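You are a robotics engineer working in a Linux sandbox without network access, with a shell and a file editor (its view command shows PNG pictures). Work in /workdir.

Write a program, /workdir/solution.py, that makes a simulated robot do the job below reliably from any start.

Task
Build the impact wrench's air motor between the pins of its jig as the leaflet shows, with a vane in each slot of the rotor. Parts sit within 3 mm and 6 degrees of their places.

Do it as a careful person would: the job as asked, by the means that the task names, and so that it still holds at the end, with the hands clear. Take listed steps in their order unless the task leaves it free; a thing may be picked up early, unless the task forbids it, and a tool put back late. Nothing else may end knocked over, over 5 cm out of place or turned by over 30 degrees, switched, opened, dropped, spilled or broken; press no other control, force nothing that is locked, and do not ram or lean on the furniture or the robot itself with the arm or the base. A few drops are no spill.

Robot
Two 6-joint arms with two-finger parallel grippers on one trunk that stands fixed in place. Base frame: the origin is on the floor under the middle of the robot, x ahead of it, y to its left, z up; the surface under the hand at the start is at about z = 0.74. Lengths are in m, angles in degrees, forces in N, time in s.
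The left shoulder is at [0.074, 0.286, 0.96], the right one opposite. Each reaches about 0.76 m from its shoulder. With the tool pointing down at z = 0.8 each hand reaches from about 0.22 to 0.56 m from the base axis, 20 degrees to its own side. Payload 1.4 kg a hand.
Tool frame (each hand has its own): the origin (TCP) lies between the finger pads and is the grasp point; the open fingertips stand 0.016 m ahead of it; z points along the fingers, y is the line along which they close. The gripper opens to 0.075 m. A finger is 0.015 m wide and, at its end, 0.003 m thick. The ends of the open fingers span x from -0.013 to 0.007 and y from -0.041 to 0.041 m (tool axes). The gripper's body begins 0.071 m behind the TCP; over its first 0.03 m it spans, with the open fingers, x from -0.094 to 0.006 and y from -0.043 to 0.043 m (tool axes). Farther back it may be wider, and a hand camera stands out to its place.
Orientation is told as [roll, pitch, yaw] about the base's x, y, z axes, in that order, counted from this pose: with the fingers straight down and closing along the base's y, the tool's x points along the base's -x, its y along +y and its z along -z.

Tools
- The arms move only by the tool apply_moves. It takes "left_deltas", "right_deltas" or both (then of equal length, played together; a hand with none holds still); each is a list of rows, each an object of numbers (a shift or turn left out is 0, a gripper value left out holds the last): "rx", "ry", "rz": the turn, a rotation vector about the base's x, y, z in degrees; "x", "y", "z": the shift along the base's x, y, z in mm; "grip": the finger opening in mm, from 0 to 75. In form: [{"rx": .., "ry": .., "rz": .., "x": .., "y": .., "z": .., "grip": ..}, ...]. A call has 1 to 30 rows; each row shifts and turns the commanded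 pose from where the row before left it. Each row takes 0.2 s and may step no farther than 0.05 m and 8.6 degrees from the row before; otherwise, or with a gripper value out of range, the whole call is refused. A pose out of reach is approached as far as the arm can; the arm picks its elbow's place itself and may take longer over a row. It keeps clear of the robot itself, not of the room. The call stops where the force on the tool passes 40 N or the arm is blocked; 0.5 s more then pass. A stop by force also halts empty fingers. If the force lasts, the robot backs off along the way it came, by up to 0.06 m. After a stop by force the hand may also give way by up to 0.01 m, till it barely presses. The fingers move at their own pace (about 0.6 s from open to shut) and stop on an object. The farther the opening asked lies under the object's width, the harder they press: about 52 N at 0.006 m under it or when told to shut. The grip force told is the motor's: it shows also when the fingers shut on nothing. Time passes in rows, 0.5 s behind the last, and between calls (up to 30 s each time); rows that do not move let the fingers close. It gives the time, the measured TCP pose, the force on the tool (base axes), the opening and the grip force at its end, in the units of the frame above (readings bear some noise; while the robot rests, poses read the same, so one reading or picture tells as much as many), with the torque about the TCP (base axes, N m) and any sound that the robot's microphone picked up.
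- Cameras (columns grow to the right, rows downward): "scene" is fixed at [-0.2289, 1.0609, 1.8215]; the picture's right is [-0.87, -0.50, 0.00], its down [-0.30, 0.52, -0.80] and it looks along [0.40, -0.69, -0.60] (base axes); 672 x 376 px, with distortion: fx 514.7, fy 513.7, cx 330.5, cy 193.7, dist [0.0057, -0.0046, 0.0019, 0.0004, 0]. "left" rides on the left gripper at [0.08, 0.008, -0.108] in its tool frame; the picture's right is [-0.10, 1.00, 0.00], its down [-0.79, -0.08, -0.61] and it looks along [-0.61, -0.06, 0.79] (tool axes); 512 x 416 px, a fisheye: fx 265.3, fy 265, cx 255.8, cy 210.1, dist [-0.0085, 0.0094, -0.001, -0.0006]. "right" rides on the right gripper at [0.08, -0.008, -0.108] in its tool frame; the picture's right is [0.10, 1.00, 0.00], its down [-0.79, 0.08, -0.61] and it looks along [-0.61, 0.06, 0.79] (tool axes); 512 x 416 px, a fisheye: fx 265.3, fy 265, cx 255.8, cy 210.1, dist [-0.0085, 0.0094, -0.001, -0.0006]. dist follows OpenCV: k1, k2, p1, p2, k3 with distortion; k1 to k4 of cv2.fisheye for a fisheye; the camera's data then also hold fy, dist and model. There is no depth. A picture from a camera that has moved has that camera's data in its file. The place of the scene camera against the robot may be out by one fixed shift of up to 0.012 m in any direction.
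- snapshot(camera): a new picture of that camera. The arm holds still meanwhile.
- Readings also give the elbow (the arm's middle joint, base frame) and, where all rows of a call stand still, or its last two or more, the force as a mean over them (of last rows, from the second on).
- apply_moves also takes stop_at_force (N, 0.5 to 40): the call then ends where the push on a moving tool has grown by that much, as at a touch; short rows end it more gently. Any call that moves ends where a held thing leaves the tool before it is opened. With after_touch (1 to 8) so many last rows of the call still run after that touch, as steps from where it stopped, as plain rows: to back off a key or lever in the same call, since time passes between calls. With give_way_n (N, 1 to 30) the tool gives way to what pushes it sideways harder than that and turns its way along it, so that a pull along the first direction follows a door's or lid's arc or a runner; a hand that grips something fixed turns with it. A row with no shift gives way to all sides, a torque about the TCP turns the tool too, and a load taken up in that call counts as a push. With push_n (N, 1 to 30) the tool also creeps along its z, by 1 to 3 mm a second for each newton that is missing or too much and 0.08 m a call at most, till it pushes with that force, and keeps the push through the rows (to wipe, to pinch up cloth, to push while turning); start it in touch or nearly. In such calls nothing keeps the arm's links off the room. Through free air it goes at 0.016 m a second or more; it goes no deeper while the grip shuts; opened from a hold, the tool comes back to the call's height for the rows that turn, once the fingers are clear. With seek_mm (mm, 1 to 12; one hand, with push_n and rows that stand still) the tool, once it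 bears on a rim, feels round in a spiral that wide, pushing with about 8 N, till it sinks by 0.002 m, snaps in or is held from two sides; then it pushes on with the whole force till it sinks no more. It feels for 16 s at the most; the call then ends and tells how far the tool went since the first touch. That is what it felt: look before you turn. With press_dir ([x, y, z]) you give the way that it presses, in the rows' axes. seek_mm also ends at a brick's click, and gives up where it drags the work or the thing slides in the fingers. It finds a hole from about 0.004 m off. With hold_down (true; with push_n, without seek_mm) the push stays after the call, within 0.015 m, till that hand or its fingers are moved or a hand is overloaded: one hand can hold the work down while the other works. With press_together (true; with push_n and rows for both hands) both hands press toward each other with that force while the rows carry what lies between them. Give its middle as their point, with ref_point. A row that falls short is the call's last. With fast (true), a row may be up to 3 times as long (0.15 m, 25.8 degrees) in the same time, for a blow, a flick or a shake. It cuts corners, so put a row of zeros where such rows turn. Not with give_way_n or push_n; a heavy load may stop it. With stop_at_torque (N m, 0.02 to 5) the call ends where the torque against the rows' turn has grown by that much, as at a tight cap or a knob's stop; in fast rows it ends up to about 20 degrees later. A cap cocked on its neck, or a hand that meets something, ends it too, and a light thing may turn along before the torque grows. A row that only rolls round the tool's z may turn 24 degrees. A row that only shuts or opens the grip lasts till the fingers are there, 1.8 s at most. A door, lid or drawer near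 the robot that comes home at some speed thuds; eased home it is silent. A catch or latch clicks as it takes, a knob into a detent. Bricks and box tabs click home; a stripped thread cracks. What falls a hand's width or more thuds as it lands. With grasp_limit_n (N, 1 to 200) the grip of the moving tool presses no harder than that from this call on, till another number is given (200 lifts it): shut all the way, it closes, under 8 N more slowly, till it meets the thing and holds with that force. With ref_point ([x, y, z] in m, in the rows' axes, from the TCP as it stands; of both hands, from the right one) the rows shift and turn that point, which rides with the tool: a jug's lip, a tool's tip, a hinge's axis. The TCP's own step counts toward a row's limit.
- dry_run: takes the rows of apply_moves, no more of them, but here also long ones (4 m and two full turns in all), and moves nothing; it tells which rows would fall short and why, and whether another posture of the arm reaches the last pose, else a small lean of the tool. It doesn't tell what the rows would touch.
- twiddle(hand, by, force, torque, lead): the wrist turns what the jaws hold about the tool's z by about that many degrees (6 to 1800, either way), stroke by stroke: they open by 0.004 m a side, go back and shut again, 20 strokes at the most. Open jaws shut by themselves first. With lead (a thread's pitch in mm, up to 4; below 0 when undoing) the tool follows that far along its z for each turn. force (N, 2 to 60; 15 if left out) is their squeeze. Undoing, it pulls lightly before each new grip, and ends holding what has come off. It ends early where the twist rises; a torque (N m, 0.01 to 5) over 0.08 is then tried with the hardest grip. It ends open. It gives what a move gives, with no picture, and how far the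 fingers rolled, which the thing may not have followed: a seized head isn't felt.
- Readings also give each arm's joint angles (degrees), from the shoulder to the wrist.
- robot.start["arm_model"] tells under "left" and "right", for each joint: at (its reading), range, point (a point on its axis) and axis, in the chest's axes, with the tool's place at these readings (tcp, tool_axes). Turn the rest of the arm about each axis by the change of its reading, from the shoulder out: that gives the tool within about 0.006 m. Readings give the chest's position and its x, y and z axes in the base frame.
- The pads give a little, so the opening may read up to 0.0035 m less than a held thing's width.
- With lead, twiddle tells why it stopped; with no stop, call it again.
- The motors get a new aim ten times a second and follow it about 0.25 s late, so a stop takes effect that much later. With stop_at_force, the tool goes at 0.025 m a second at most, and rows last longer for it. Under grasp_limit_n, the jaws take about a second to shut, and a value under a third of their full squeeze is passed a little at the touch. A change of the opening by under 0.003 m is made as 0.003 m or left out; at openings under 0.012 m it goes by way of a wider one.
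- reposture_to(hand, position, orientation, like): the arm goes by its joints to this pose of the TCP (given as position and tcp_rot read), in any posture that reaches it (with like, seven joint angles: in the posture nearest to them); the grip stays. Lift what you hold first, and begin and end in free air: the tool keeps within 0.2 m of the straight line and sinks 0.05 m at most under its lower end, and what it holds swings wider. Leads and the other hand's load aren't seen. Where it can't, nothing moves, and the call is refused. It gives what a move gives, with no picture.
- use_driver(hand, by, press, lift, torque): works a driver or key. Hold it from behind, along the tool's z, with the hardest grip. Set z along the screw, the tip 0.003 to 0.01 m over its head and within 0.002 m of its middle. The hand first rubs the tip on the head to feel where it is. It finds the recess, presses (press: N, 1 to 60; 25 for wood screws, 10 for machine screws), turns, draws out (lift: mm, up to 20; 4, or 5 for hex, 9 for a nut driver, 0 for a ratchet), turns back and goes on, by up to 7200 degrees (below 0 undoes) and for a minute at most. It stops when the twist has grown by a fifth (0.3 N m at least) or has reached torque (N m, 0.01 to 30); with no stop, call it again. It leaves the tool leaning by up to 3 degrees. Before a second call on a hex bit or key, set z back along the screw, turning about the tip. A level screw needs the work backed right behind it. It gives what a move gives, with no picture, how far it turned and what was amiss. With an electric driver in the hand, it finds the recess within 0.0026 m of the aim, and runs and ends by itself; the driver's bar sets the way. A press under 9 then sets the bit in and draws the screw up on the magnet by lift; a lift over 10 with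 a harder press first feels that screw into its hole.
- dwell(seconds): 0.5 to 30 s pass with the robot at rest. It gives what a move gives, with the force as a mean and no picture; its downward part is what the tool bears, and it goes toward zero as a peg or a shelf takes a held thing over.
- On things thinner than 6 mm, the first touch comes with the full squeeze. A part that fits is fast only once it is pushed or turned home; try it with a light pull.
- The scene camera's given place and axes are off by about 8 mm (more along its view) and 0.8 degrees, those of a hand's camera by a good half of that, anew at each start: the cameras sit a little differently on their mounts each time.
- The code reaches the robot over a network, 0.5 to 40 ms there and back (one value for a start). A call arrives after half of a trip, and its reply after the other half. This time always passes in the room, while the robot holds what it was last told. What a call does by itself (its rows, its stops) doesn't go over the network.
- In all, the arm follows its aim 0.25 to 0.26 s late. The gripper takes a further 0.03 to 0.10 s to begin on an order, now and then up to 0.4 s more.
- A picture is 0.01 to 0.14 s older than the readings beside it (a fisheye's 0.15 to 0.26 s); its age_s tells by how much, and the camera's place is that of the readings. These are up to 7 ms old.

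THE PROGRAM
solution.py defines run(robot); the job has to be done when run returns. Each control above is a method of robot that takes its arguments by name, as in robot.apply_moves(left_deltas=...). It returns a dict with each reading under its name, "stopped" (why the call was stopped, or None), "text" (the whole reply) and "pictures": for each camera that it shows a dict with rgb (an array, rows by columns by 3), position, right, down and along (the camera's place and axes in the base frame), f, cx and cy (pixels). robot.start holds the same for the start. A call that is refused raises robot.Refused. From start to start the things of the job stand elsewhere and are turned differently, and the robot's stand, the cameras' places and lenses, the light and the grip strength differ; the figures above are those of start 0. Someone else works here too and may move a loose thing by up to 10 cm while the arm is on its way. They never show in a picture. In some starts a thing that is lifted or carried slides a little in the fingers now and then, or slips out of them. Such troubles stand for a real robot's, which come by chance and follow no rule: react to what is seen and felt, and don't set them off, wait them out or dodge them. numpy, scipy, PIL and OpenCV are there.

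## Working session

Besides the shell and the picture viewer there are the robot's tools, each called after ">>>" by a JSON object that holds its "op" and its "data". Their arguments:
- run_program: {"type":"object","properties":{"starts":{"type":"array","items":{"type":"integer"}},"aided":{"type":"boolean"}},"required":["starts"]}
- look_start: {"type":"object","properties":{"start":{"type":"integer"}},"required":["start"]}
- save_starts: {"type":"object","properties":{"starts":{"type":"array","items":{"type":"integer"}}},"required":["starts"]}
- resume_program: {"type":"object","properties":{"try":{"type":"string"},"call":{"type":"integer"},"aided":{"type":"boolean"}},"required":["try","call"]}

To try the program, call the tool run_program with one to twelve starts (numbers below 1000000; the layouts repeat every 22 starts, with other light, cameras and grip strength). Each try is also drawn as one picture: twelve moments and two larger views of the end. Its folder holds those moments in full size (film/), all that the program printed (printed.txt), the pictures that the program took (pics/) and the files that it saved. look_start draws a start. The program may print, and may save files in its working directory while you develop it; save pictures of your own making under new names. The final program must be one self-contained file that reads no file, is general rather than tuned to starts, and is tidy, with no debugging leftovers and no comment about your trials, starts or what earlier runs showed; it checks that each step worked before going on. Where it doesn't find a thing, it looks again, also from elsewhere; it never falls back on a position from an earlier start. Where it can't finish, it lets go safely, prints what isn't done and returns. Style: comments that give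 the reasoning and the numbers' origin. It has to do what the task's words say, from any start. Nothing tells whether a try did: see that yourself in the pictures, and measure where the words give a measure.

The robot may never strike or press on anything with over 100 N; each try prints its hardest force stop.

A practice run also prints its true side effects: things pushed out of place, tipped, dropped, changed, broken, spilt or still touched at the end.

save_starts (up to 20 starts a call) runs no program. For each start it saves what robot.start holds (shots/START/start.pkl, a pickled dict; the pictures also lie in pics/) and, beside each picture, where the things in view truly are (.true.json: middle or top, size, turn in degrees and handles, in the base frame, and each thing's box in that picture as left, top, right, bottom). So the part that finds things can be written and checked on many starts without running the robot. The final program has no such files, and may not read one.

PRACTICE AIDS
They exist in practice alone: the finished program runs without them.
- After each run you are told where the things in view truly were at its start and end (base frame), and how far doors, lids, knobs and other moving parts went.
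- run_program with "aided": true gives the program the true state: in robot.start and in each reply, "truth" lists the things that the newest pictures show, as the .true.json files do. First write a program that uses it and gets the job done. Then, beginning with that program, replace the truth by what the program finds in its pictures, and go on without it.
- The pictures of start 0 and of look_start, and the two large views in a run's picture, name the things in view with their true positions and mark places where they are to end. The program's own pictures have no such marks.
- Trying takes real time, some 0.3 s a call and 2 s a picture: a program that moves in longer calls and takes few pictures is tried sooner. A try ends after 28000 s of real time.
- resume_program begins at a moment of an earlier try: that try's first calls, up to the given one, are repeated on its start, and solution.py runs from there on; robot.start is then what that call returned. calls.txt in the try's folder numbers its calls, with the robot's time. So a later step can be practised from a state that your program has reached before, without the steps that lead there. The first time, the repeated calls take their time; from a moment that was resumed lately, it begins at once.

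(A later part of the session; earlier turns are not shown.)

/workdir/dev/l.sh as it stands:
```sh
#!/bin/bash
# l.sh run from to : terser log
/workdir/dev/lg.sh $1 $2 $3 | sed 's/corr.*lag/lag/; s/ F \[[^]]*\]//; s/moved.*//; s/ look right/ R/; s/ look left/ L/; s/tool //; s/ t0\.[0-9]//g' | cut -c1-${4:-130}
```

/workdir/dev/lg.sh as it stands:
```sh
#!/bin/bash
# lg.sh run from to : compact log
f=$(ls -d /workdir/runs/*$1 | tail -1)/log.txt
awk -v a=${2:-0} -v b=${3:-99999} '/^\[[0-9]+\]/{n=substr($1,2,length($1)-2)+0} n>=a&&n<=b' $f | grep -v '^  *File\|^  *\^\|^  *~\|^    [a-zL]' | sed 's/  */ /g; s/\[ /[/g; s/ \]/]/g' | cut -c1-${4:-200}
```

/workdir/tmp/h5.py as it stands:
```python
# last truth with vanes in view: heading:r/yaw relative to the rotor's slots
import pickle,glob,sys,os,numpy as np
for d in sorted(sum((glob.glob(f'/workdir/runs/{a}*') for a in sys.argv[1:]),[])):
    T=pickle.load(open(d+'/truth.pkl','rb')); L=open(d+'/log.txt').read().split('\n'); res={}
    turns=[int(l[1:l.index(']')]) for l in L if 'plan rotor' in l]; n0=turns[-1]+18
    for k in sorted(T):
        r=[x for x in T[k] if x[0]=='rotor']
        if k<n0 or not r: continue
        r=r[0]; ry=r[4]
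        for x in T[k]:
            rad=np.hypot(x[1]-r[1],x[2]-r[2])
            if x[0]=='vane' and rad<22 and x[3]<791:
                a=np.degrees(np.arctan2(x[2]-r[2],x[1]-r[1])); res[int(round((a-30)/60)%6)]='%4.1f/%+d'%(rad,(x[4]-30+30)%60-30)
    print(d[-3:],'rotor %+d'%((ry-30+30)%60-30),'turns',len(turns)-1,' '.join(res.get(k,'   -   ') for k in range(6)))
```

```bash
cd /workdir && python tmp/h3.py 044; python tmp/h5.py 044; dev/l.sh 044_start333 190 215
```

```text
287   29 d20 l40 n3  0.6/-0.0| -32 d20 l35 n3  2.9/ 2.7|  93 d16 l40 n4  0.1/-0.0| 152 d25 l35 n3  1.5/ 1.3|-149 d25 l40 n4  0.6/ 1.7| -31 d26 l25 n3 -0.2/-0.1
332   28 d26 l20 n3  0.6/ 0.9| -31 d25 l25 n3  2.0/ 1.1|  90 d15 l20 n3 -0.9/ 0.1| -90 d15 l40 n3  1.1/ 0.7| 152 d25 l35 n3 -0.2/ 1.2|-151 d25 l40 n3  0.6/ 1.4
333  -29 d22 l30 n3  0.6/ 0.1|  89 d19 l30 n3  1.1/ 1.3| -90 d15 l30 n3  1.1/ 1.3| 150 d25 l35 n3  1.5/ 1.8|-149 d25 l40 n3  0.3/ 1.2
334   30 d26 l25 n3 -0.2/-0.1| -30 d19 l35 n3 -0.2/-0.0|  90 d15 l30 n3  3.1/ 2.9| -92 d15 l30 n3  0.1/ 0.3| 152 d25 l35 n3 -0.2/ 0.4|-155 d25 l40 n3  1.5/ 0.8
338   31 d25 l20 n3 -0.2/ 0.4| -31 d26 l20 n3  0.6/ 1.4|  90 d16 l25 n3  1.1/ 1.4| -96 d16 l40 n3  0.1/ 0.5| 151 d25 l35 n3  0.6/ 1.3|-150 d25 l35 n3  0.3/ 1.5
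339   29 d26 l25 n3  1.5/ 1.1| -29 d19 l40 n3  4.2/ 3.9|  28 d25 l25 n3  0.2/-0.0| -31 d22 l30 n3  1.1/ 1.2|  91 d20 l30 n3  0.1/ 1.2| 152 d25 l35 n3  0.6/ 0.7
341   29 d26 l25 n3 -0.7/-0.2| -31 d19 l40 n3  2.5/ 2.3|  91 d15 l30 n3  3.1/ 3.5| -31 d26 l25 n3  0.6/ 0.1| -91 d15 l35 n3  1.1/ 0.4|-148 d25 l35 n3  2.0/ 1.8
342   26 d26 l25 n7  0.6/-0.1| -33 d26 l25 n3  2.0/ 1.3|  94 d20 l30 n3 -0.9/ 0.3| -93 d15 l25 n4  2.1/ 1.9| 152 d25 l35 n3 -0.7/ 1.8|-148 d25 l40 n3  1.7/ 1.7
287 rotor -1 turns 3 13.9/-3 13.0/-2 13.4/-2 13.0/-2 14.0/-2 13.9/-3
332 rotor -1 turns 0 12.5/-1 12.0/-1 11.7/-2 13.0/+0 13.0/+0 13.9/-1
333 rotor +1 turns 0    -    13.0/+1 13.4/+1 12.2/+1 13.0/+1 12.5/+1
334 rotor +2 turns 1 12.2/+1 15.0/+2 12.5/+2 12.5/+2 12.0/+2 11.2/+0
338 rotor +1 turns 3 11.7/+1 13.0/+0 12.5/+1 12.2/+1 12.0/+1 13.4/+0
339 rotor +0 turns 2 12.1/+0 12.0/-3 12.5/+1 13.0/+0 14.0/+1 13.0/+0
341 rotor +1 turns 1 15.3/-1 12.0/+1 12.5/+0 13.9/+1 13.0/+2 12.5/+2
342 rotor +1 turns 0 12.5/+1 12.0/-1 11.7/+2 13.6/+1 14.0/+1 13.9/+0
[191] R A [-2.8 -1.7 93.6] lag [-3.5 -2. -2.] open 9.4 held [-0.2 -0.4 28.5] y29.6
[191] miss [-0.3 -0.2 0.5 -0.1 0.3 -0.4]
[191] << lower 0.5
[191] >> let_go
[195] R A [1. 1.3 125.3] lag [0.5 0.2 -0.5] open 19.1 
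[195] see_seated rotor True 0.52/176 [-0. -0.6 28.] y27.5 
[195] STEP ['vane'] 7 
[195] plan vane right merit 132 pick yaw 79 lean 30 set yaw 30 lean 25 goal [10.3 5.4 42.5] y-150.0 t5.0 0.6s
[195] plan vane right merit 132 pick yaw 79 lean 30 set yaw 27 lean 25 goal [10.5 4.9 42.5] y-152.5 t5.0 0.7s
[195] >> close_on
[199] R A [-153.4 -189.4 84.] lag [-0.1 0.6 0.4] open 24.2 
[199] see rack True 0.59/330 [-87.4 -164.2 3.] y-101.5 
[202] R - [-156.2 -190. 61.5] lag [-0.3 -0.8 0.9] open 24.2 
[202] see rack True 0.59/322 [-87.6 -165.4 2.4] y-101.6 
[205] R - [-155.7 -187.5 50.9] lag [-0.4 0.2 0.9] open 24.2 
[205] see rack True 0.58/312 [-87.1 -166. 2.4] y-101.9 
[206] shut at 2.0
[208] STOP/SOUND apply_moves stopped in row 6 (right hand): the held thing left the tool; the commanded pose is now the measured o
[208] PRINT the vane has slipped from the fingers; looking again
[208] STEP ['vane'] 7 doubt
[214] L A [1.7 -0.3 120.] lag [1.2 -0.6 1.4] open 63.6 
[214] see_seated rotor True 0.86/163 [0.1 -0.1 28.3] y29.9 
[214] slot 30 None
[214] slot 90 None
[214] slot 150 None
[214] slot -150 None
[214] slot -90 None
```

```bash
cd /workdir && wc -l src/* && cat src/80_moves.py src/90_job.py
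```

```text
    79 src/10_geom.py
   126 src/20_shapes.py
   251 src/25_parts.py
   314 src/30_view.py
    63 src/40_chain.py
   194 src/50_arm.py
   193 src/60_find.py
   298 src/70_bench.py
   253 src/80_moves.py
   283 src/90_job.py
  2054 total

# ---------------------------------------------------------------- taking things up and setting them down

class Grasps:
    """Ways to hold a thing: tool poses (p, R) in its frame, and what each is worth beforehand.

    `place` gives the middle of the pads' ends for each lean, as (back from the axis, height).
    `width` is what the fingers meet, `opening` how wide they come, `lift` how far up they are clear of it.
    """

    def __init__(self, shape, yaws, leans, places, width, opening, lift):
        rows = [(yaw, lean, *place) for yaw in yaws for lean in leans for place in places(lean)]
        self.yaw, self.lean, back, height = np.array(rows, float).T
        self.R = attitude(self.yaw, self.lean)
        self.p = np.outer(height, EZ) - back[:, None] * (attitude(self.yaw, 0) @ -EX) - PAD * self.R[..., 2]
        clear = Hand(opening, whole=True).gap((shape.points - self.p[:, None]) @ self.R).min(1) > 1
        self.worth = np.where(clear, -0.15 * np.abs(self.lean - 15) - 0.5 * np.abs(back), -np.inf)
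        self.width, self.opening, self.lift = width, opening, lift
        self.release = min(OPEN, max(width + 9, 13))  # under 12 mm the fingers go by way of a wider opening

    def tools(self, pose, which):
        return pose @ self.p[which], pose.R @ self.R[which]

    def holds(self, arm):
        """The pads give a little, so the opening reads less than the width."""
        return max(self.width - 3.5, 0.8) < arm.opening < self.width + 1


def tip_drop(lean):
    """How far the fingers' lowest corner lies below the middle of the pads' ends."""
    return 5 * np.cos(np.radians(lean)) + 6.5 * np.abs(np.sin(np.radians(lean)))


def ring_grasps(shape):
    """Across the outside, away from the notches; an end plate with the fingertips 2 mm above its underside."""
    yaws = [yaw for yaw in range(0, 360, 6) if abs(wrap(yaw - 90, 180)) > 27]
    places = lambda lean: [(0, max(2 + tip_drop(lean), shape.HEIGHT - 13))]
    grasps = Grasps(shape, yaws, range(0, 51, 5), places, 2 * shape.RADIUS, OPEN, 35)
    grasps.worth -= 0.2 * np.maximum(np.abs(wrap(grasps.yaw, 180)) - 40, 0)  # a notch shows best when it faces the camera
    grasps.worth -= np.maximum(grasps.lean - 40, 0)  # leaning farther, the camera gets too low to see the top
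    return grasps


def shaft_grasps(pose):
    """Of a rotor that stands, all round; of one that lies, with the fingers closing level."""
    yaws, leans = range(0, 360, 10), range(0, 51, 5)
    if pose.tilt > 20:
        yaws, leans = [heading(-pose.R[2])], range(40, 66, 5)
    grasps = Grasps(Rotor(), yaws, leans, lambda lean: [(0, 52)], 2 * Rotor.SHAFT_R, 34, 30)
    grasps.worth -= np.maximum(grasps.lean - 45, 0)  # leaning farther, the camera gets too low to see into the cylinder
    return grasps


def lying_grasps(shape, pose):
    """Of a round thing that lies: from above, either way round, with the pads' ends a little past its axis.
    First by the body; a rotor then by the shaft, for when its body lies against something; last from aslant, which reaches farther."""
    leans = [side * lean for side in (1, -1) for lean in range(40, 141, 5)]
    holds = [(shape.RADIUS, 2, (14, 20, 26), 24, 45)]
    if isinstance(shape, Rotor):
        holds += [(Rotor.SHAFT_R, 5, (52,), 24, 35), (Rotor.SHAFT_R, 1, (52,), 9, 35)]
    for rolls in ([0], [-15, 15], [-30, 30]):
        for radius, past, heights, spare, lift in holds:
            places = lambda lean: [(-past * np.sign(lean), height) for height in heights]
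            yaws = heading(pose.R[2]) + np.add.outer([0, 180], rolls).ravel()
            grasps = Grasps(shape, yaws, leans, places, 2 * radius, min(OPEN, 2 * radius + spare), lift)
            grasps.worth += 0.15 * (np.abs(grasps.lean - 15) - np.abs(np.abs(grasps.lean) - 90))
            yield grasps


def vane_grasps(most_lean):
    """By the faces, at the top, so that most of it can go into its slot."""
    places = lambda lean: [(back, Vane.HEIGHT - 5) for back in (-4.5, -3, -1.5, 0, 1.5, 3)]
    return Grasps(Vane(), [0, 180], range(5, most_lean + 1, 5), places, 2 * Vane.HALF_Y, 24, 28)


class Move:
    """A plan: this arm takes the thing with the tool at `grasp` in the thing's frame, and brings it to `goal`."""

    def __init__(self, arm, thing, grasps, which, goal, merit):
        self.arm, self.thing, self.grasps, self.goal, self.merit = arm, thing, grasps, goal, merit
        self.grasp = Pose(grasps.p[which], grasps.R[which])


class Handling(Bench):
    def rate(self, arm, thing, grasps, poses, which, openings, lift):
        """How well the grasps `which` (columns) suit a thing at each of some poses (rows)."""
        merits = np.full((len(poses), len(which)), -np.inf)
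        if which.any():
            p, R = (np.concatenate(parts) for parts in zip(*(grasps.tools(pose, which) for pose in poses)))
            merits[:, which] = self.ease(arm, p, R, openings, [0, lift], self.known(thing)).reshape(len(poses), -1)
        return merits

    def taking(self, arm, thing, grasps, starts, which):
        """The camera, too, should have a free view of the thing."""
        merits = grasps.worth + self.rate(arm, thing, grasps, starts, which & (grasps.worth > -np.inf), [grasps.opening], grasps.lift + 10)
        eyes = grasps.p + grasps.R @ arm.mount.p
        return merits - [40 * hidden(start @ eyes, start @ (EZ * thing.shape.HEIGHT), self.known(thing), 0) for start in starts]

    def setting(self, arm, thing, grasps, goals, which):
        lift = max(grasps.lift, OVER_ALL - (goals[0] @ thing.shape.points)[:, 2].min())
        return self.rate(arm, thing, grasps, goals, which, [grasps.width, grasps.release], 40 if thing.holder is self.jig else lift)

    def plan(self, thing, grasps, goals, worths=0.0):
        """The best move of a thing to one of these goals, or None."""
        # Away from the jig, heights are seen to some mm only.
        start, moves = max(thing.pose, on_table(thing.shape, thing.pose), key=lambda pose: pose.p[2]), []
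        for arm in self.arms:
            taking = self.taking(arm, thing, grasps, [start], True)[0]
            merits = self.setting(arm, thing, grasps, goals, taking > -np.inf) + taking + np.reshape(worths, (-1, 1))
            goal, grasp = np.unravel_index(merits.argmax(), merits.shape)
            moves.append(Move(arm, thing, grasps, grasp, goals[goal], merits.max()))
        return max((move for move in moves if move.merit > -np.inf), key=lambda move: move.merit, default=None)

    def plan_stopover(self, thing, grasps, stops, later_grasps, goals):
        """A move to one of these poses on the table; best to one from which a single move leads to a goal."""
        onward = np.full(len(stops), -100.0)
        for arm in self.arms:
            setting = self.setting(arm, thing, later_grasps, goals, later_grasps.worth > -np.inf).max(0)
            onward = np.maximum(onward, (self.taking(arm, thing, later_grasps, stops, setting > -np.inf) + setting).max(1))
        return self.plan(thing, grasps, stops, onward)

    def close_on(self, move):
        """Brings the fingers around a thing, looking at it on the way, and shuts them."""
        arm, thing, grasps = move.arm, move.thing, move.grasps
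        planned, name = thing.pose, thing.shape.NAME
        self.travel(arm, (thing.pose @ move.grasp).moved(EZ * grasps.lift))
        arm.fingers(grasps.opening)
        for lift, within in ((10, 0), (0, 1.3), (0, 1.3), (0, 2), (0, 2.8), (None, 4)):
            view = self.look(arm)
            if not self.see(view, thing, 8 if lift else 4) or np.abs(thing.pose.minus(planned)).max() > 15:
                raise Trouble(f"the {name} is not where it was")
            # To follow a fallen thing's turn about its axis would only tilt the fingers' line.
            level_R = turn_onto(planned.R[:, 2], thing.pose.R[:, 2]) @ planned.R
            target = Pose(thing.pose.p, level_R if planned.tilt > 10 else thing.pose.R) @ move.grasp
            miss = np.abs(target.minus(view.tool))
            if miss[:3].max() < within and miss[3:].max() < max(within, 3):
                break
            if lift is None or arm.reading.p[2] > arm.aim.p[2] + 9:
                raise Trouble(f"the hand doesn't get to the {name}")
            if lift:
                arm.move(target.moved(EZ * lift))
            else:
                arm.come_down(target)
        for opening in (grasps.release, grasps.release, grasps.opening):  # fingers that stop short get a new try
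            arm.fingers(0)
            if grasps.holds(arm):
                break
            arm.fingers(opening)
        else:
            raise Trouble(f"the fingers missed the {name}")
        # The pads have centred it between them.
        grip = view.tool.inv() @ thing.pose
        arm.held, arm.squeezed = thing, arm.opening
        thing.grip = grip.moved(-EY * (grip @ (EZ * (move.grasp @ (EZ * PAD))[2]))[1])

    def pick(self, move):
        self.close_on(move)
        move.thing.holder = None
        move.arm.move(move.arm.goal.moved(EZ * (move.grasps.lift + 10)), pace=6)

    def let_go(self, move):
        arm, thing = move.arm, move.thing
        thing.pose, thing.grip, arm.held = arm.goal @ thing.grip, None, None
        arm.fingers(move.grasps.release)
        arm.move(arm.goal.moved(EZ * move.grasps.lift), pace=6)

    def set_down(self, move, pose):
        """On the table. The aim lies 3 mm too low, so that the thing surely bears on it."""
        arm, thing = move.arm, move.thing
        self.travel(arm, pose.moved(EZ * 15) @ thing.grip.inv())
        self.look(arm)
        arm.move(pose.moved(-EZ * 3) @ thing.grip.inv(), pace=3)
        self.let_go(move)
        thing.pose = pose

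    def miss(self, arm, base, target, load_free=True):
        """How far the held thing is from a pose in the frame of the thing `base`, along that pose's axes."""
        view = self.look(arm, load_free)
        # A low hand may hide the rotor, whose place the jig tells as well.
        if not self.see(view, base) and not (base.holder and view.anchored):
            raise Trouble(f"the {base.shape.NAME} is not to be seen")
        return ((base.pose @ target).inv() @ view.tool @ arm.held.grip).minus(Pose())

    def align(self, arm, base, target, within):
        """Brings the held thing to a pose in free air; `within` is what will do along its x and y."""
        slacks = []
        for attempt in range(6):
            arm.come_down(base.pose @ target @ arm.held.grip.inv())
            miss = self.miss(arm, base, target)
            if arm.reading.p[2] > arm.aim.p[2] + 5:  # in free air the tool comes to rest 4 mm above its aim at the most
                raise Trouble(f"the {arm.held.shape.NAME} bears on something")
            if (np.abs(miss) < np.r_[within, 1.5, 1, 1, 1.5] * (1 + 0.2 * attempt)).all():
                return
            slacks.append(arm.slack)
            arm.slack = np.mean(slacks, axis=0)  # part of each miss is chance, which the next one won't repeat
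        if np.abs(miss).max() > 2.5:
            raise Trouble(f"the hand doesn't bring the {arm.held.shape.NAME} to its place")

    def lower(self, arm, base, target, wiggle=()):
        """Lowers the held thing to a pose; tells how far from that it stays, along the pose's axes.

        The arm gives by about 1 mm per newton up and down, so a thing that stands on a rim bears on it lightly,
        and a wiggle (shifts along the thing's x and y, and turns about its z) lets it find the opening.
        An outstretched arm that gives also slides outward, by up to 0.8 mm for each mm.
        """
        steps = [(0, 0, 0), *wiggle, (0, 0, 0)]
        arm.move(*(base.pose @ target @ upright((x, y, 0), yaw) @ arm.held.grip.inv() for x, y, yaw in steps), pace=4, turning=2)
        slack = arm.slack
        miss = self.miss(arm, base, target, load_free=False)[:3]
        arm.slack = slack  # what holds the thing back is no error of the arm's
        if np.hypot(*miss[:2]) > 4.5 + 0.6 * max(miss[2], 0):
            raise Trouble(f"the {arm.held.shape.NAME} has gone down beside its place")
        return miss

    def enter(self, arm, base, rim, within, *patterns):
        """Starts the held thing into an opening; `rim` is its pose where it meets that.
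        Pictures tell least about the distance from the camera, so later tries aim a little nearer and farther."""
        for size, farther in ((4, 0), (5, -1.5), (6, 1.5)):
            sight = unit((base.pose @ rim.p - arm.goal @ arm.mount.p) * [1, 1, 0])
            aim = rim.moved(farther * sight @ base.pose.R)
            self.align(arm, base, aim.moved(EZ * 3), within)
            slid = np.zeros(3)
            for wiggle in [np.zeros((0, 3))] + [pattern(size) for pattern in patterns]:
                miss = self.lower(arm, base, aim.moved(-EZ * 7), wiggle - slid)
                if miss[2] < 3.5:
                    return
                slid = miss * [1, 1, 0]
        raise Trouble(f"the {arm.held.shape.NAME} doesn't go in")

    def seat(self, arm, base, goal):
        """Lowers the held thing till it is at its goal; each further try aims lower, and so presses harder."""
        for beyond, wiggle in ((0, ()), (3, ()), (3, spiral(2.5)), (6, spiral(4))):
            if self.lower(arm, base, goal.moved(-EZ * beyond), wiggle)[2] < 2.5 + beyond:
                return
        raise Trouble(f"the {arm.held.shape.NAME} doesn't go down to its seat")


def spiral(size):
    """Friction and backlash swallow the first 2 mm of a wiggle."""
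    return [(*(radius * level(36 * step)[:2]), 0.6 * radius * np.sin(0.4 * step))
            for step, radius in enumerate(np.linspace(1.5, size, int(10 * size)))]


def lengthwise(size):
    return [(x, 0, 0) for x, y, yaw in spiral(size)]


def crosswise(size):
    return [(0, y, 0) for x, y, yaw in spiral(size)]


def twist(size):
    return [(0, 0, share * size) for share in (0.5, -0.5, 1, -1)]


# ---------------------------------------------------------------- the job

SLOTS = range(0, 360, 60)  # the slots' headings in the rotor's frame
WAYS = (30, -30, 90, -90, 150, -150)  # and in the room, as the leaflet shows them; the roomiest first
# A vane is let go at one of these depths, as the shaft and the pins allow; at the last, the fingertips are just over the rotor.
# It drops the rest of the way, and the farther that is, the more it may bounce outward.
VANE_DEPTHS = np.array([15, 19, 22, 25])


def room_in_slot(way):
    """How much play a vane has between the hub and the cylinder's wall, in a slot with this heading."""
    return Cylinder.BORE + Cylinder.BORE_AT[1] * np.cos(np.radians(way)) - Rotor.SLOT_R - 2 * Vane.HALF_X


def in_slot(way, depth, flip):
    """A vane's pose over the rotor's origin, with its lower end at the hub.
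    Where there is room, its top leans outward, which keeps the fingers off the shaft."""
    corner = Pose(Rotor.SLOT_R * EX + EZ * (Rotor.HEIGHT - depth), turn(EY * (5 if room_in_slot(way) > 3 else 0)))
    return upright((0, 0, 0), way) @ corner @ upright(Vane.HALF_X * EX, flip)


class Job(Handling):
    def __init__(self, robot):
        super().__init__(robot)
        self.stack = [self.black, self.cylinder, self.rotor, self.bronze]  # in the leaflet's order
        self.off_hub = dict.fromkeys(SLOTS)  # how far each slot's vane lies out; None while it has none
        self.setbacks, self.push_backs = dict.fromkeys(WAYS, 0), 0
        self.move = None  # the latest one
        self.in_doubt = True

    @property
    def empty(self):
        return [slot for slot in SLOTS if self.off_hub[slot] is None]

    def missing(self):
        """What is left to do, in order."""
        names = [part.shape.NAME for part in self.stack if part.holder is not self.jig]
        return names[:-1] + ["vane"] * len(self.empty) + names[-1:]

    def step(self):
        if self.in_doubt:
            self.take_stock()
            return
        part = next(part for part in self.stack if part.holder is not self.jig)
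        if part is self.rotor:
            self.fit_rotor()
        elif part is not self.bronze:
            self.fit_ring(part)
        elif self.strays():
            self.push_back(self.strays()[0])
        elif self.empty:
            self.fit_vane()
        elif self.ready_to_close():
            self.fit_ring(part)

    def take_stock(self):
        """Finds out afresh whether the part last handled is in the jig, and where the rest is."""
        if self.move:
            self.move.arm.failed_at.append(self.move.arm.goal)
        self.free_hands()
        if self.move and self.move.thing in self.stack:
            part, views = self.move.thing, []
            part.holder = None
            while len(views) < 2 and not part.holder:
                views.append(self.inspect(np.zeros(3), views))
                self.see_seated(views[-1], part)
        if self.move and self.rotor.holder and self.move.thing is not self.bronze:
            self.check_slots(SLOTS, [])
        self.move = None
        self.survey()
        self.vanes = [vane for vane in self.vanes if vane.pose]
        self.in_doubt = False

    def free_hands(self):
        """A rotor that was being turned stays in the jig; a vane, which would fall over on the table, goes back into the rack."""
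        move = self.move
        if move:
            self.picture(move.arm)
        if not (move and move.arm.held):
            return
        thing = move.thing
        if thing in self.vanes:
            rim = Pose(np.r_[thing.seat[:2], Rack.HEIGHT])
            with suppress(Trouble):
                self.put_in(move, self.rack, rim.moved(EZ * 25), [(self.enter, rim, (0.6, 0.3), crosswise, lengthwise), (self.seat, Pose(thing.seat))])
                thing.holder = self.rack
        if thing.holder:
            self.let_go(move)
        elif move.arm.held:
            spot = next(iter(self.free_spots(35, thing.pose.p, 1)), thing.pose.p)
            self.set_down(move, on_table(thing.shape, Pose(spot, thing.pose.R)))

    def take(self, move, name):
        if not move:
            raise Trouble(f"no hand can bring the {name} to its place")
        self.move = move
        self.pick(move)

    def fetch(self, part, grasps_at, goals, worths=0.0):
        """Takes up a part for one of these goals; where no single move will do, it is first set down anew."""
        for _ in range(3):
            move = self.plan(part, grasps_at(part.pose), goals, worths)
            if move:
                break
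            self.rearrange(part, grasps_at, goals)
        self.take(move, part.shape.NAME)
        return move

    def rearrange(self, part, grasps_at, goals):
        """Turns a part on the table, or moves it to a free place, to where a hand gets it better.
        A rotor that lies stays so, since it would hardly stand on its stub; a ring is stood up."""
        stays = part is self.rotor and part.pose.tilt > 20
        lies = stays or part.pose.tilt > 50
        flat = turn_onto(part.pose.R[:, 2], unit(part.pose.R[:, 2] * [1, 1, 0]) if stays else EZ) @ part.pose.R
        spots = self.free_spots(42, -EX * 130, 10 if stays else 4) if lies else [part.pose.p] + self.free_spots(42, part.pose.p, 2)
        stops = [on_table(part.shape, Pose(spot, turn(EZ * yaw) @ flat) @ Pose(-EZ * part.shape.HEIGHT / 2))
                 for spot in spots for yaw in range(0, 360, 15 if stays else 45)]
        move = None
        for grasps in lying_grasps(part.shape, part.pose) if lies else [grasps_at(part.pose)]:
            move = move or stops and self.plan_stopover(part, grasps, stops, grasps_at(stops[0]), goals)
        self.take(move, part.shape.NAME)
        self.set_down(move, move.goal)
        if not self.see(self.look(move.arm), part, 8, 180):
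            raise Trouble(f"the {part.shape.NAME} didn't stay where it was put")

    def put_in(self, move, base, above, stages):
        """Carries the held thing to a pose above its place, and takes it through the stages of going in."""
        for tries_left in (2, 1, 0):
            try:
                self.travel(move.arm, base.pose @ above @ move.thing.grip.inv())
                self.look(move.arm)
                for stage, *arguments in stages:
                    stage(move.arm, base, *arguments)
                return
            except Trouble:
                if not (tries_left and move.arm.held):
                    raise

    def leave(self, move):
        self.let_go(move)
        move.thing.pose = move.goal
        if not self.see_seated(self.look(move.arm), move.thing, 15):
            raise Trouble(f"the {move.thing.shape.NAME} is not to be seen at its place")

    def fit_ring(self, ring):
        # The leaflet has the cylinder's thick wall on the label's side.
        goals = [upright(ring.seat, yaw) for yaw in range(-90, 270, ring.shape.SYMMETRY)]
        move = self.fetch(ring, lambda pose: ring_grasps(ring.shape), goals)
        rim = Pose(EZ * Jig.PIN_TOP, move.goal.R)
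        self.put_in(move, self.jig, rim.moved(EZ * 12), [(self.enter, rim, (0.6, 0.6), twist, spiral), (self.seat, move.goal)])
        self.leave(move)

    def fit_rotor(self):
        """Its body goes into the middle of the bore, then its stub into the black plate."""
        yaws = np.arange(0, 360, 10)
        move = self.fetch(self.rotor, shaft_grasps, [upright(self.rotor.seat, yaw) for yaw in yaws], 8 * (yaws % 60 == WAYS[0]))
        rim = move.goal.moved(EX * Cylinder.BORE_AT[1] + EZ * Cylinder.HEIGHT)
        self.put_in(move, self.jig, rim.moved(EZ * (Jig.PIN_TOP + 10 - ON_CYLINDER)),
                    [(self.enter, rim, (1, 1), spiral), (self.seat, rim.moved(-EZ * 20)),
                     (self.enter, move.goal.moved(EZ * Rotor.STUB), (0.5, 0.5), spiral), (self.seat, move.goal)])
        self.leave(move)

    def turn_rotor(self, angle):
        """By this angle or, where no hand can do that in one go, by a part of it."""
        rotor, shares = self.rotor, np.array([1, 0.5, 0.25])
        goals = [rotor.pose.moved(by=EZ * share * np.clip(angle, -70, 70)) for share in shares]
        move = self.plan(rotor, shaft_grasps(rotor.pose), goals, 30 * shares)
        if not move:
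            raise Trouble("no hand can turn the rotor")
        self.move, angle = move, wrap(move.goal.yaw - rotor.pose.yaw)
        self.close_on(move)
        start = move.arm.goal @ rotor.grip
        # The vanes trail askew in their slots; a little too far and back straightens them.
        beyond = angle + 3 * np.sign(angle)
        steps = [*np.linspace(0, beyond, 2 + int(abs(beyond) / 4)), beyond, beyond, angle]
        move.arm.move(*(start.moved(by=EZ * step) @ rotor.grip.inv() for step in steps))
        self.leave(move)

    def bring_slot(self, slots, way, within):
        """Turns the rotor till one of these slots has this heading in the room; tells which one."""
        for attempt in range(12):
            slot = min(slots, key=lambda slot: abs(wrap(way - self.rotor.pose.yaw - slot)))
            angle = wrap(way - self.rotor.pose.yaw - slot)
            if abs(angle) < within + min(0.5 * attempt, 2):
                return slot
            self.turn_rotor(angle)
        raise Trouble("the rotor doesn't follow the hand")

    def plan_vane(self, vane, way):
        """Into a slot with this heading in the room. Depth counts the more, the more room there is to bounce."""
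        goals = [Pose(self.rotor.pose.p) @ in_slot(way, depth, flip) for depth in VANE_DEPTHS for flip in (0, 180)]
        grasps = vane_grasps(35 if abs(wrap(way - 90, 180)) < 30 else 50)  # from the side, a low hand hides too much of the rotor
        return self.plan(vane, grasps, goals, 0.7 * min(room_in_slot(way), 5) * VANE_DEPTHS.repeat(2))

    def choose_slot(self, vane):
        """Vanes creep outward as the rotor turns, so it is turned only when no empty slot suits a hand where it is."""
        turns = lambda way, slot: round(abs(wrap(way - self.rotor.pose.yaw - slot)) / 60)
        for _, _, way, slot in sorted((turns(way, slot) + self.setbacks[way], WAYS.index(way), way, slot) for way in WAYS for slot in self.empty):
            if self.plan_vane(vane, way):
                self.bring_slot([slot], way, 3.5)
                move = self.plan_vane(vane, self.rotor.pose.yaw + slot)
                if move:
                    return move, way, slot
        self.vanes.append(self.vanes.pop(0))
        raise Trouble("no hand can bring the vane to a slot")

    def fit_vane(self):
        if not self.vanes:
            raise Trouble("a vane is not to be found")
        rotor, vane = self.rotor, self.vanes[0]
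        move, way, slot = self.choose_slot(vane)
        goal = upright(rotor.pose.p, rotor.pose.yaw).inv() @ move.goal
        self.take(move, "vane")
        play = min(room_in_slot(way) / 2, 2)
        rim = goal.moved(play * level(slot) + EZ * (Rotor.HEIGHT - goal.p[2]))
        patterns = (crosswise, lengthwise) if play > 1 else (lengthwise, crosswise)
        self.setbacks[way] += 1
        self.put_in(move, rotor, rim.moved(EZ * 25), [(self.enter, rim, (min(play, 1), 0.3), *patterns), (self.seat, rim.moved(-EZ * 13)),
                                                     (self.lower, goal.moved(-1.5 * level(slot)))])  # so that it surely meets the hub
        self.setbacks[way] -= 1
        self.let_go(move)
        self.vanes.remove(vane)
        self.check_slots([slot], [self.look(move.arm)])
        if slot in self.empty:
            raise Trouble("the vane is not to be seen in its slot")

    def strays(self):
        """The slots whose vanes are nearly 3 mm from their place, 0.5 mm off the hub.
        To push one back lets the others creep, so the bound widens each time."""
        return [slot for slot in SLOTS if (self.off_hub[slot] or 0) > 3 + 0.15 * self.push_backs]

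    def push_back(self, slot):
        """The cylinder's thick wall does that, as the vane is turned there."""
        self.push_backs += 1
        self.bring_slot([slot], np.copysign(150, wrap(self.rotor.pose.yaw + slot)), 2)
        self.off_hub[slot] = 0

    def ready_to_close(self):
        """A last look at what the bronze plate is to cover."""
        self.bring_slot(SLOTS, WAYS[0], 2)
        self.check_slots(SLOTS, [])
        self.bring_slot(SLOTS, WAYS[0], 3)
        return not self.empty and not self.strays()

    def check_slots(self, slots, views):
        """Notes how the vanes lie in these slots. The shaft or a pin hides one of them from each side."""
        unseen, rotor = set(slots), self.rotor
        for k in range(9):
            if k in (5, 7):
                self.turn_rotor(25)
            if k == len(views):
                views.append(self.inspect(rotor.seat, views[-2:]))
            if not self.see(views[k], rotor):
                continue
            for slot in sorted(unseen):
                pose = rotor.pose @ upright((0, 0, 0), slot)
                if slot_shows(views[k], pose, self.known(self.cylinder)):
                    unseen.remove(slot)
                    self.off_hub[slot] = vane_off_hub(views[k], pose)
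            if not unseen:
                return
        raise Trouble("the rotor's slots are not to be seen")


def run(robot):
    job, troubles = Job(robot), []
    while job.missing() and troubles.count(len(job.missing())) < 8:
        try:
            job.step()
        except (Trouble, robot.Refused) as trouble:
            print(f"{trouble}; looking again")
            troubles.append(len(job.missing()))
            job.in_doubt = True
    for last_step in [job.free_hands] + [arm.park for arm in job.arms]:
        for _ in range(3):
            try:
                last_step()
                break
            except (Trouble, robot.Refused) as trouble:
                print(trouble)
    print("not done: " + ", ".join(job.missing()) if job.missing() else "the air motor is built")
```

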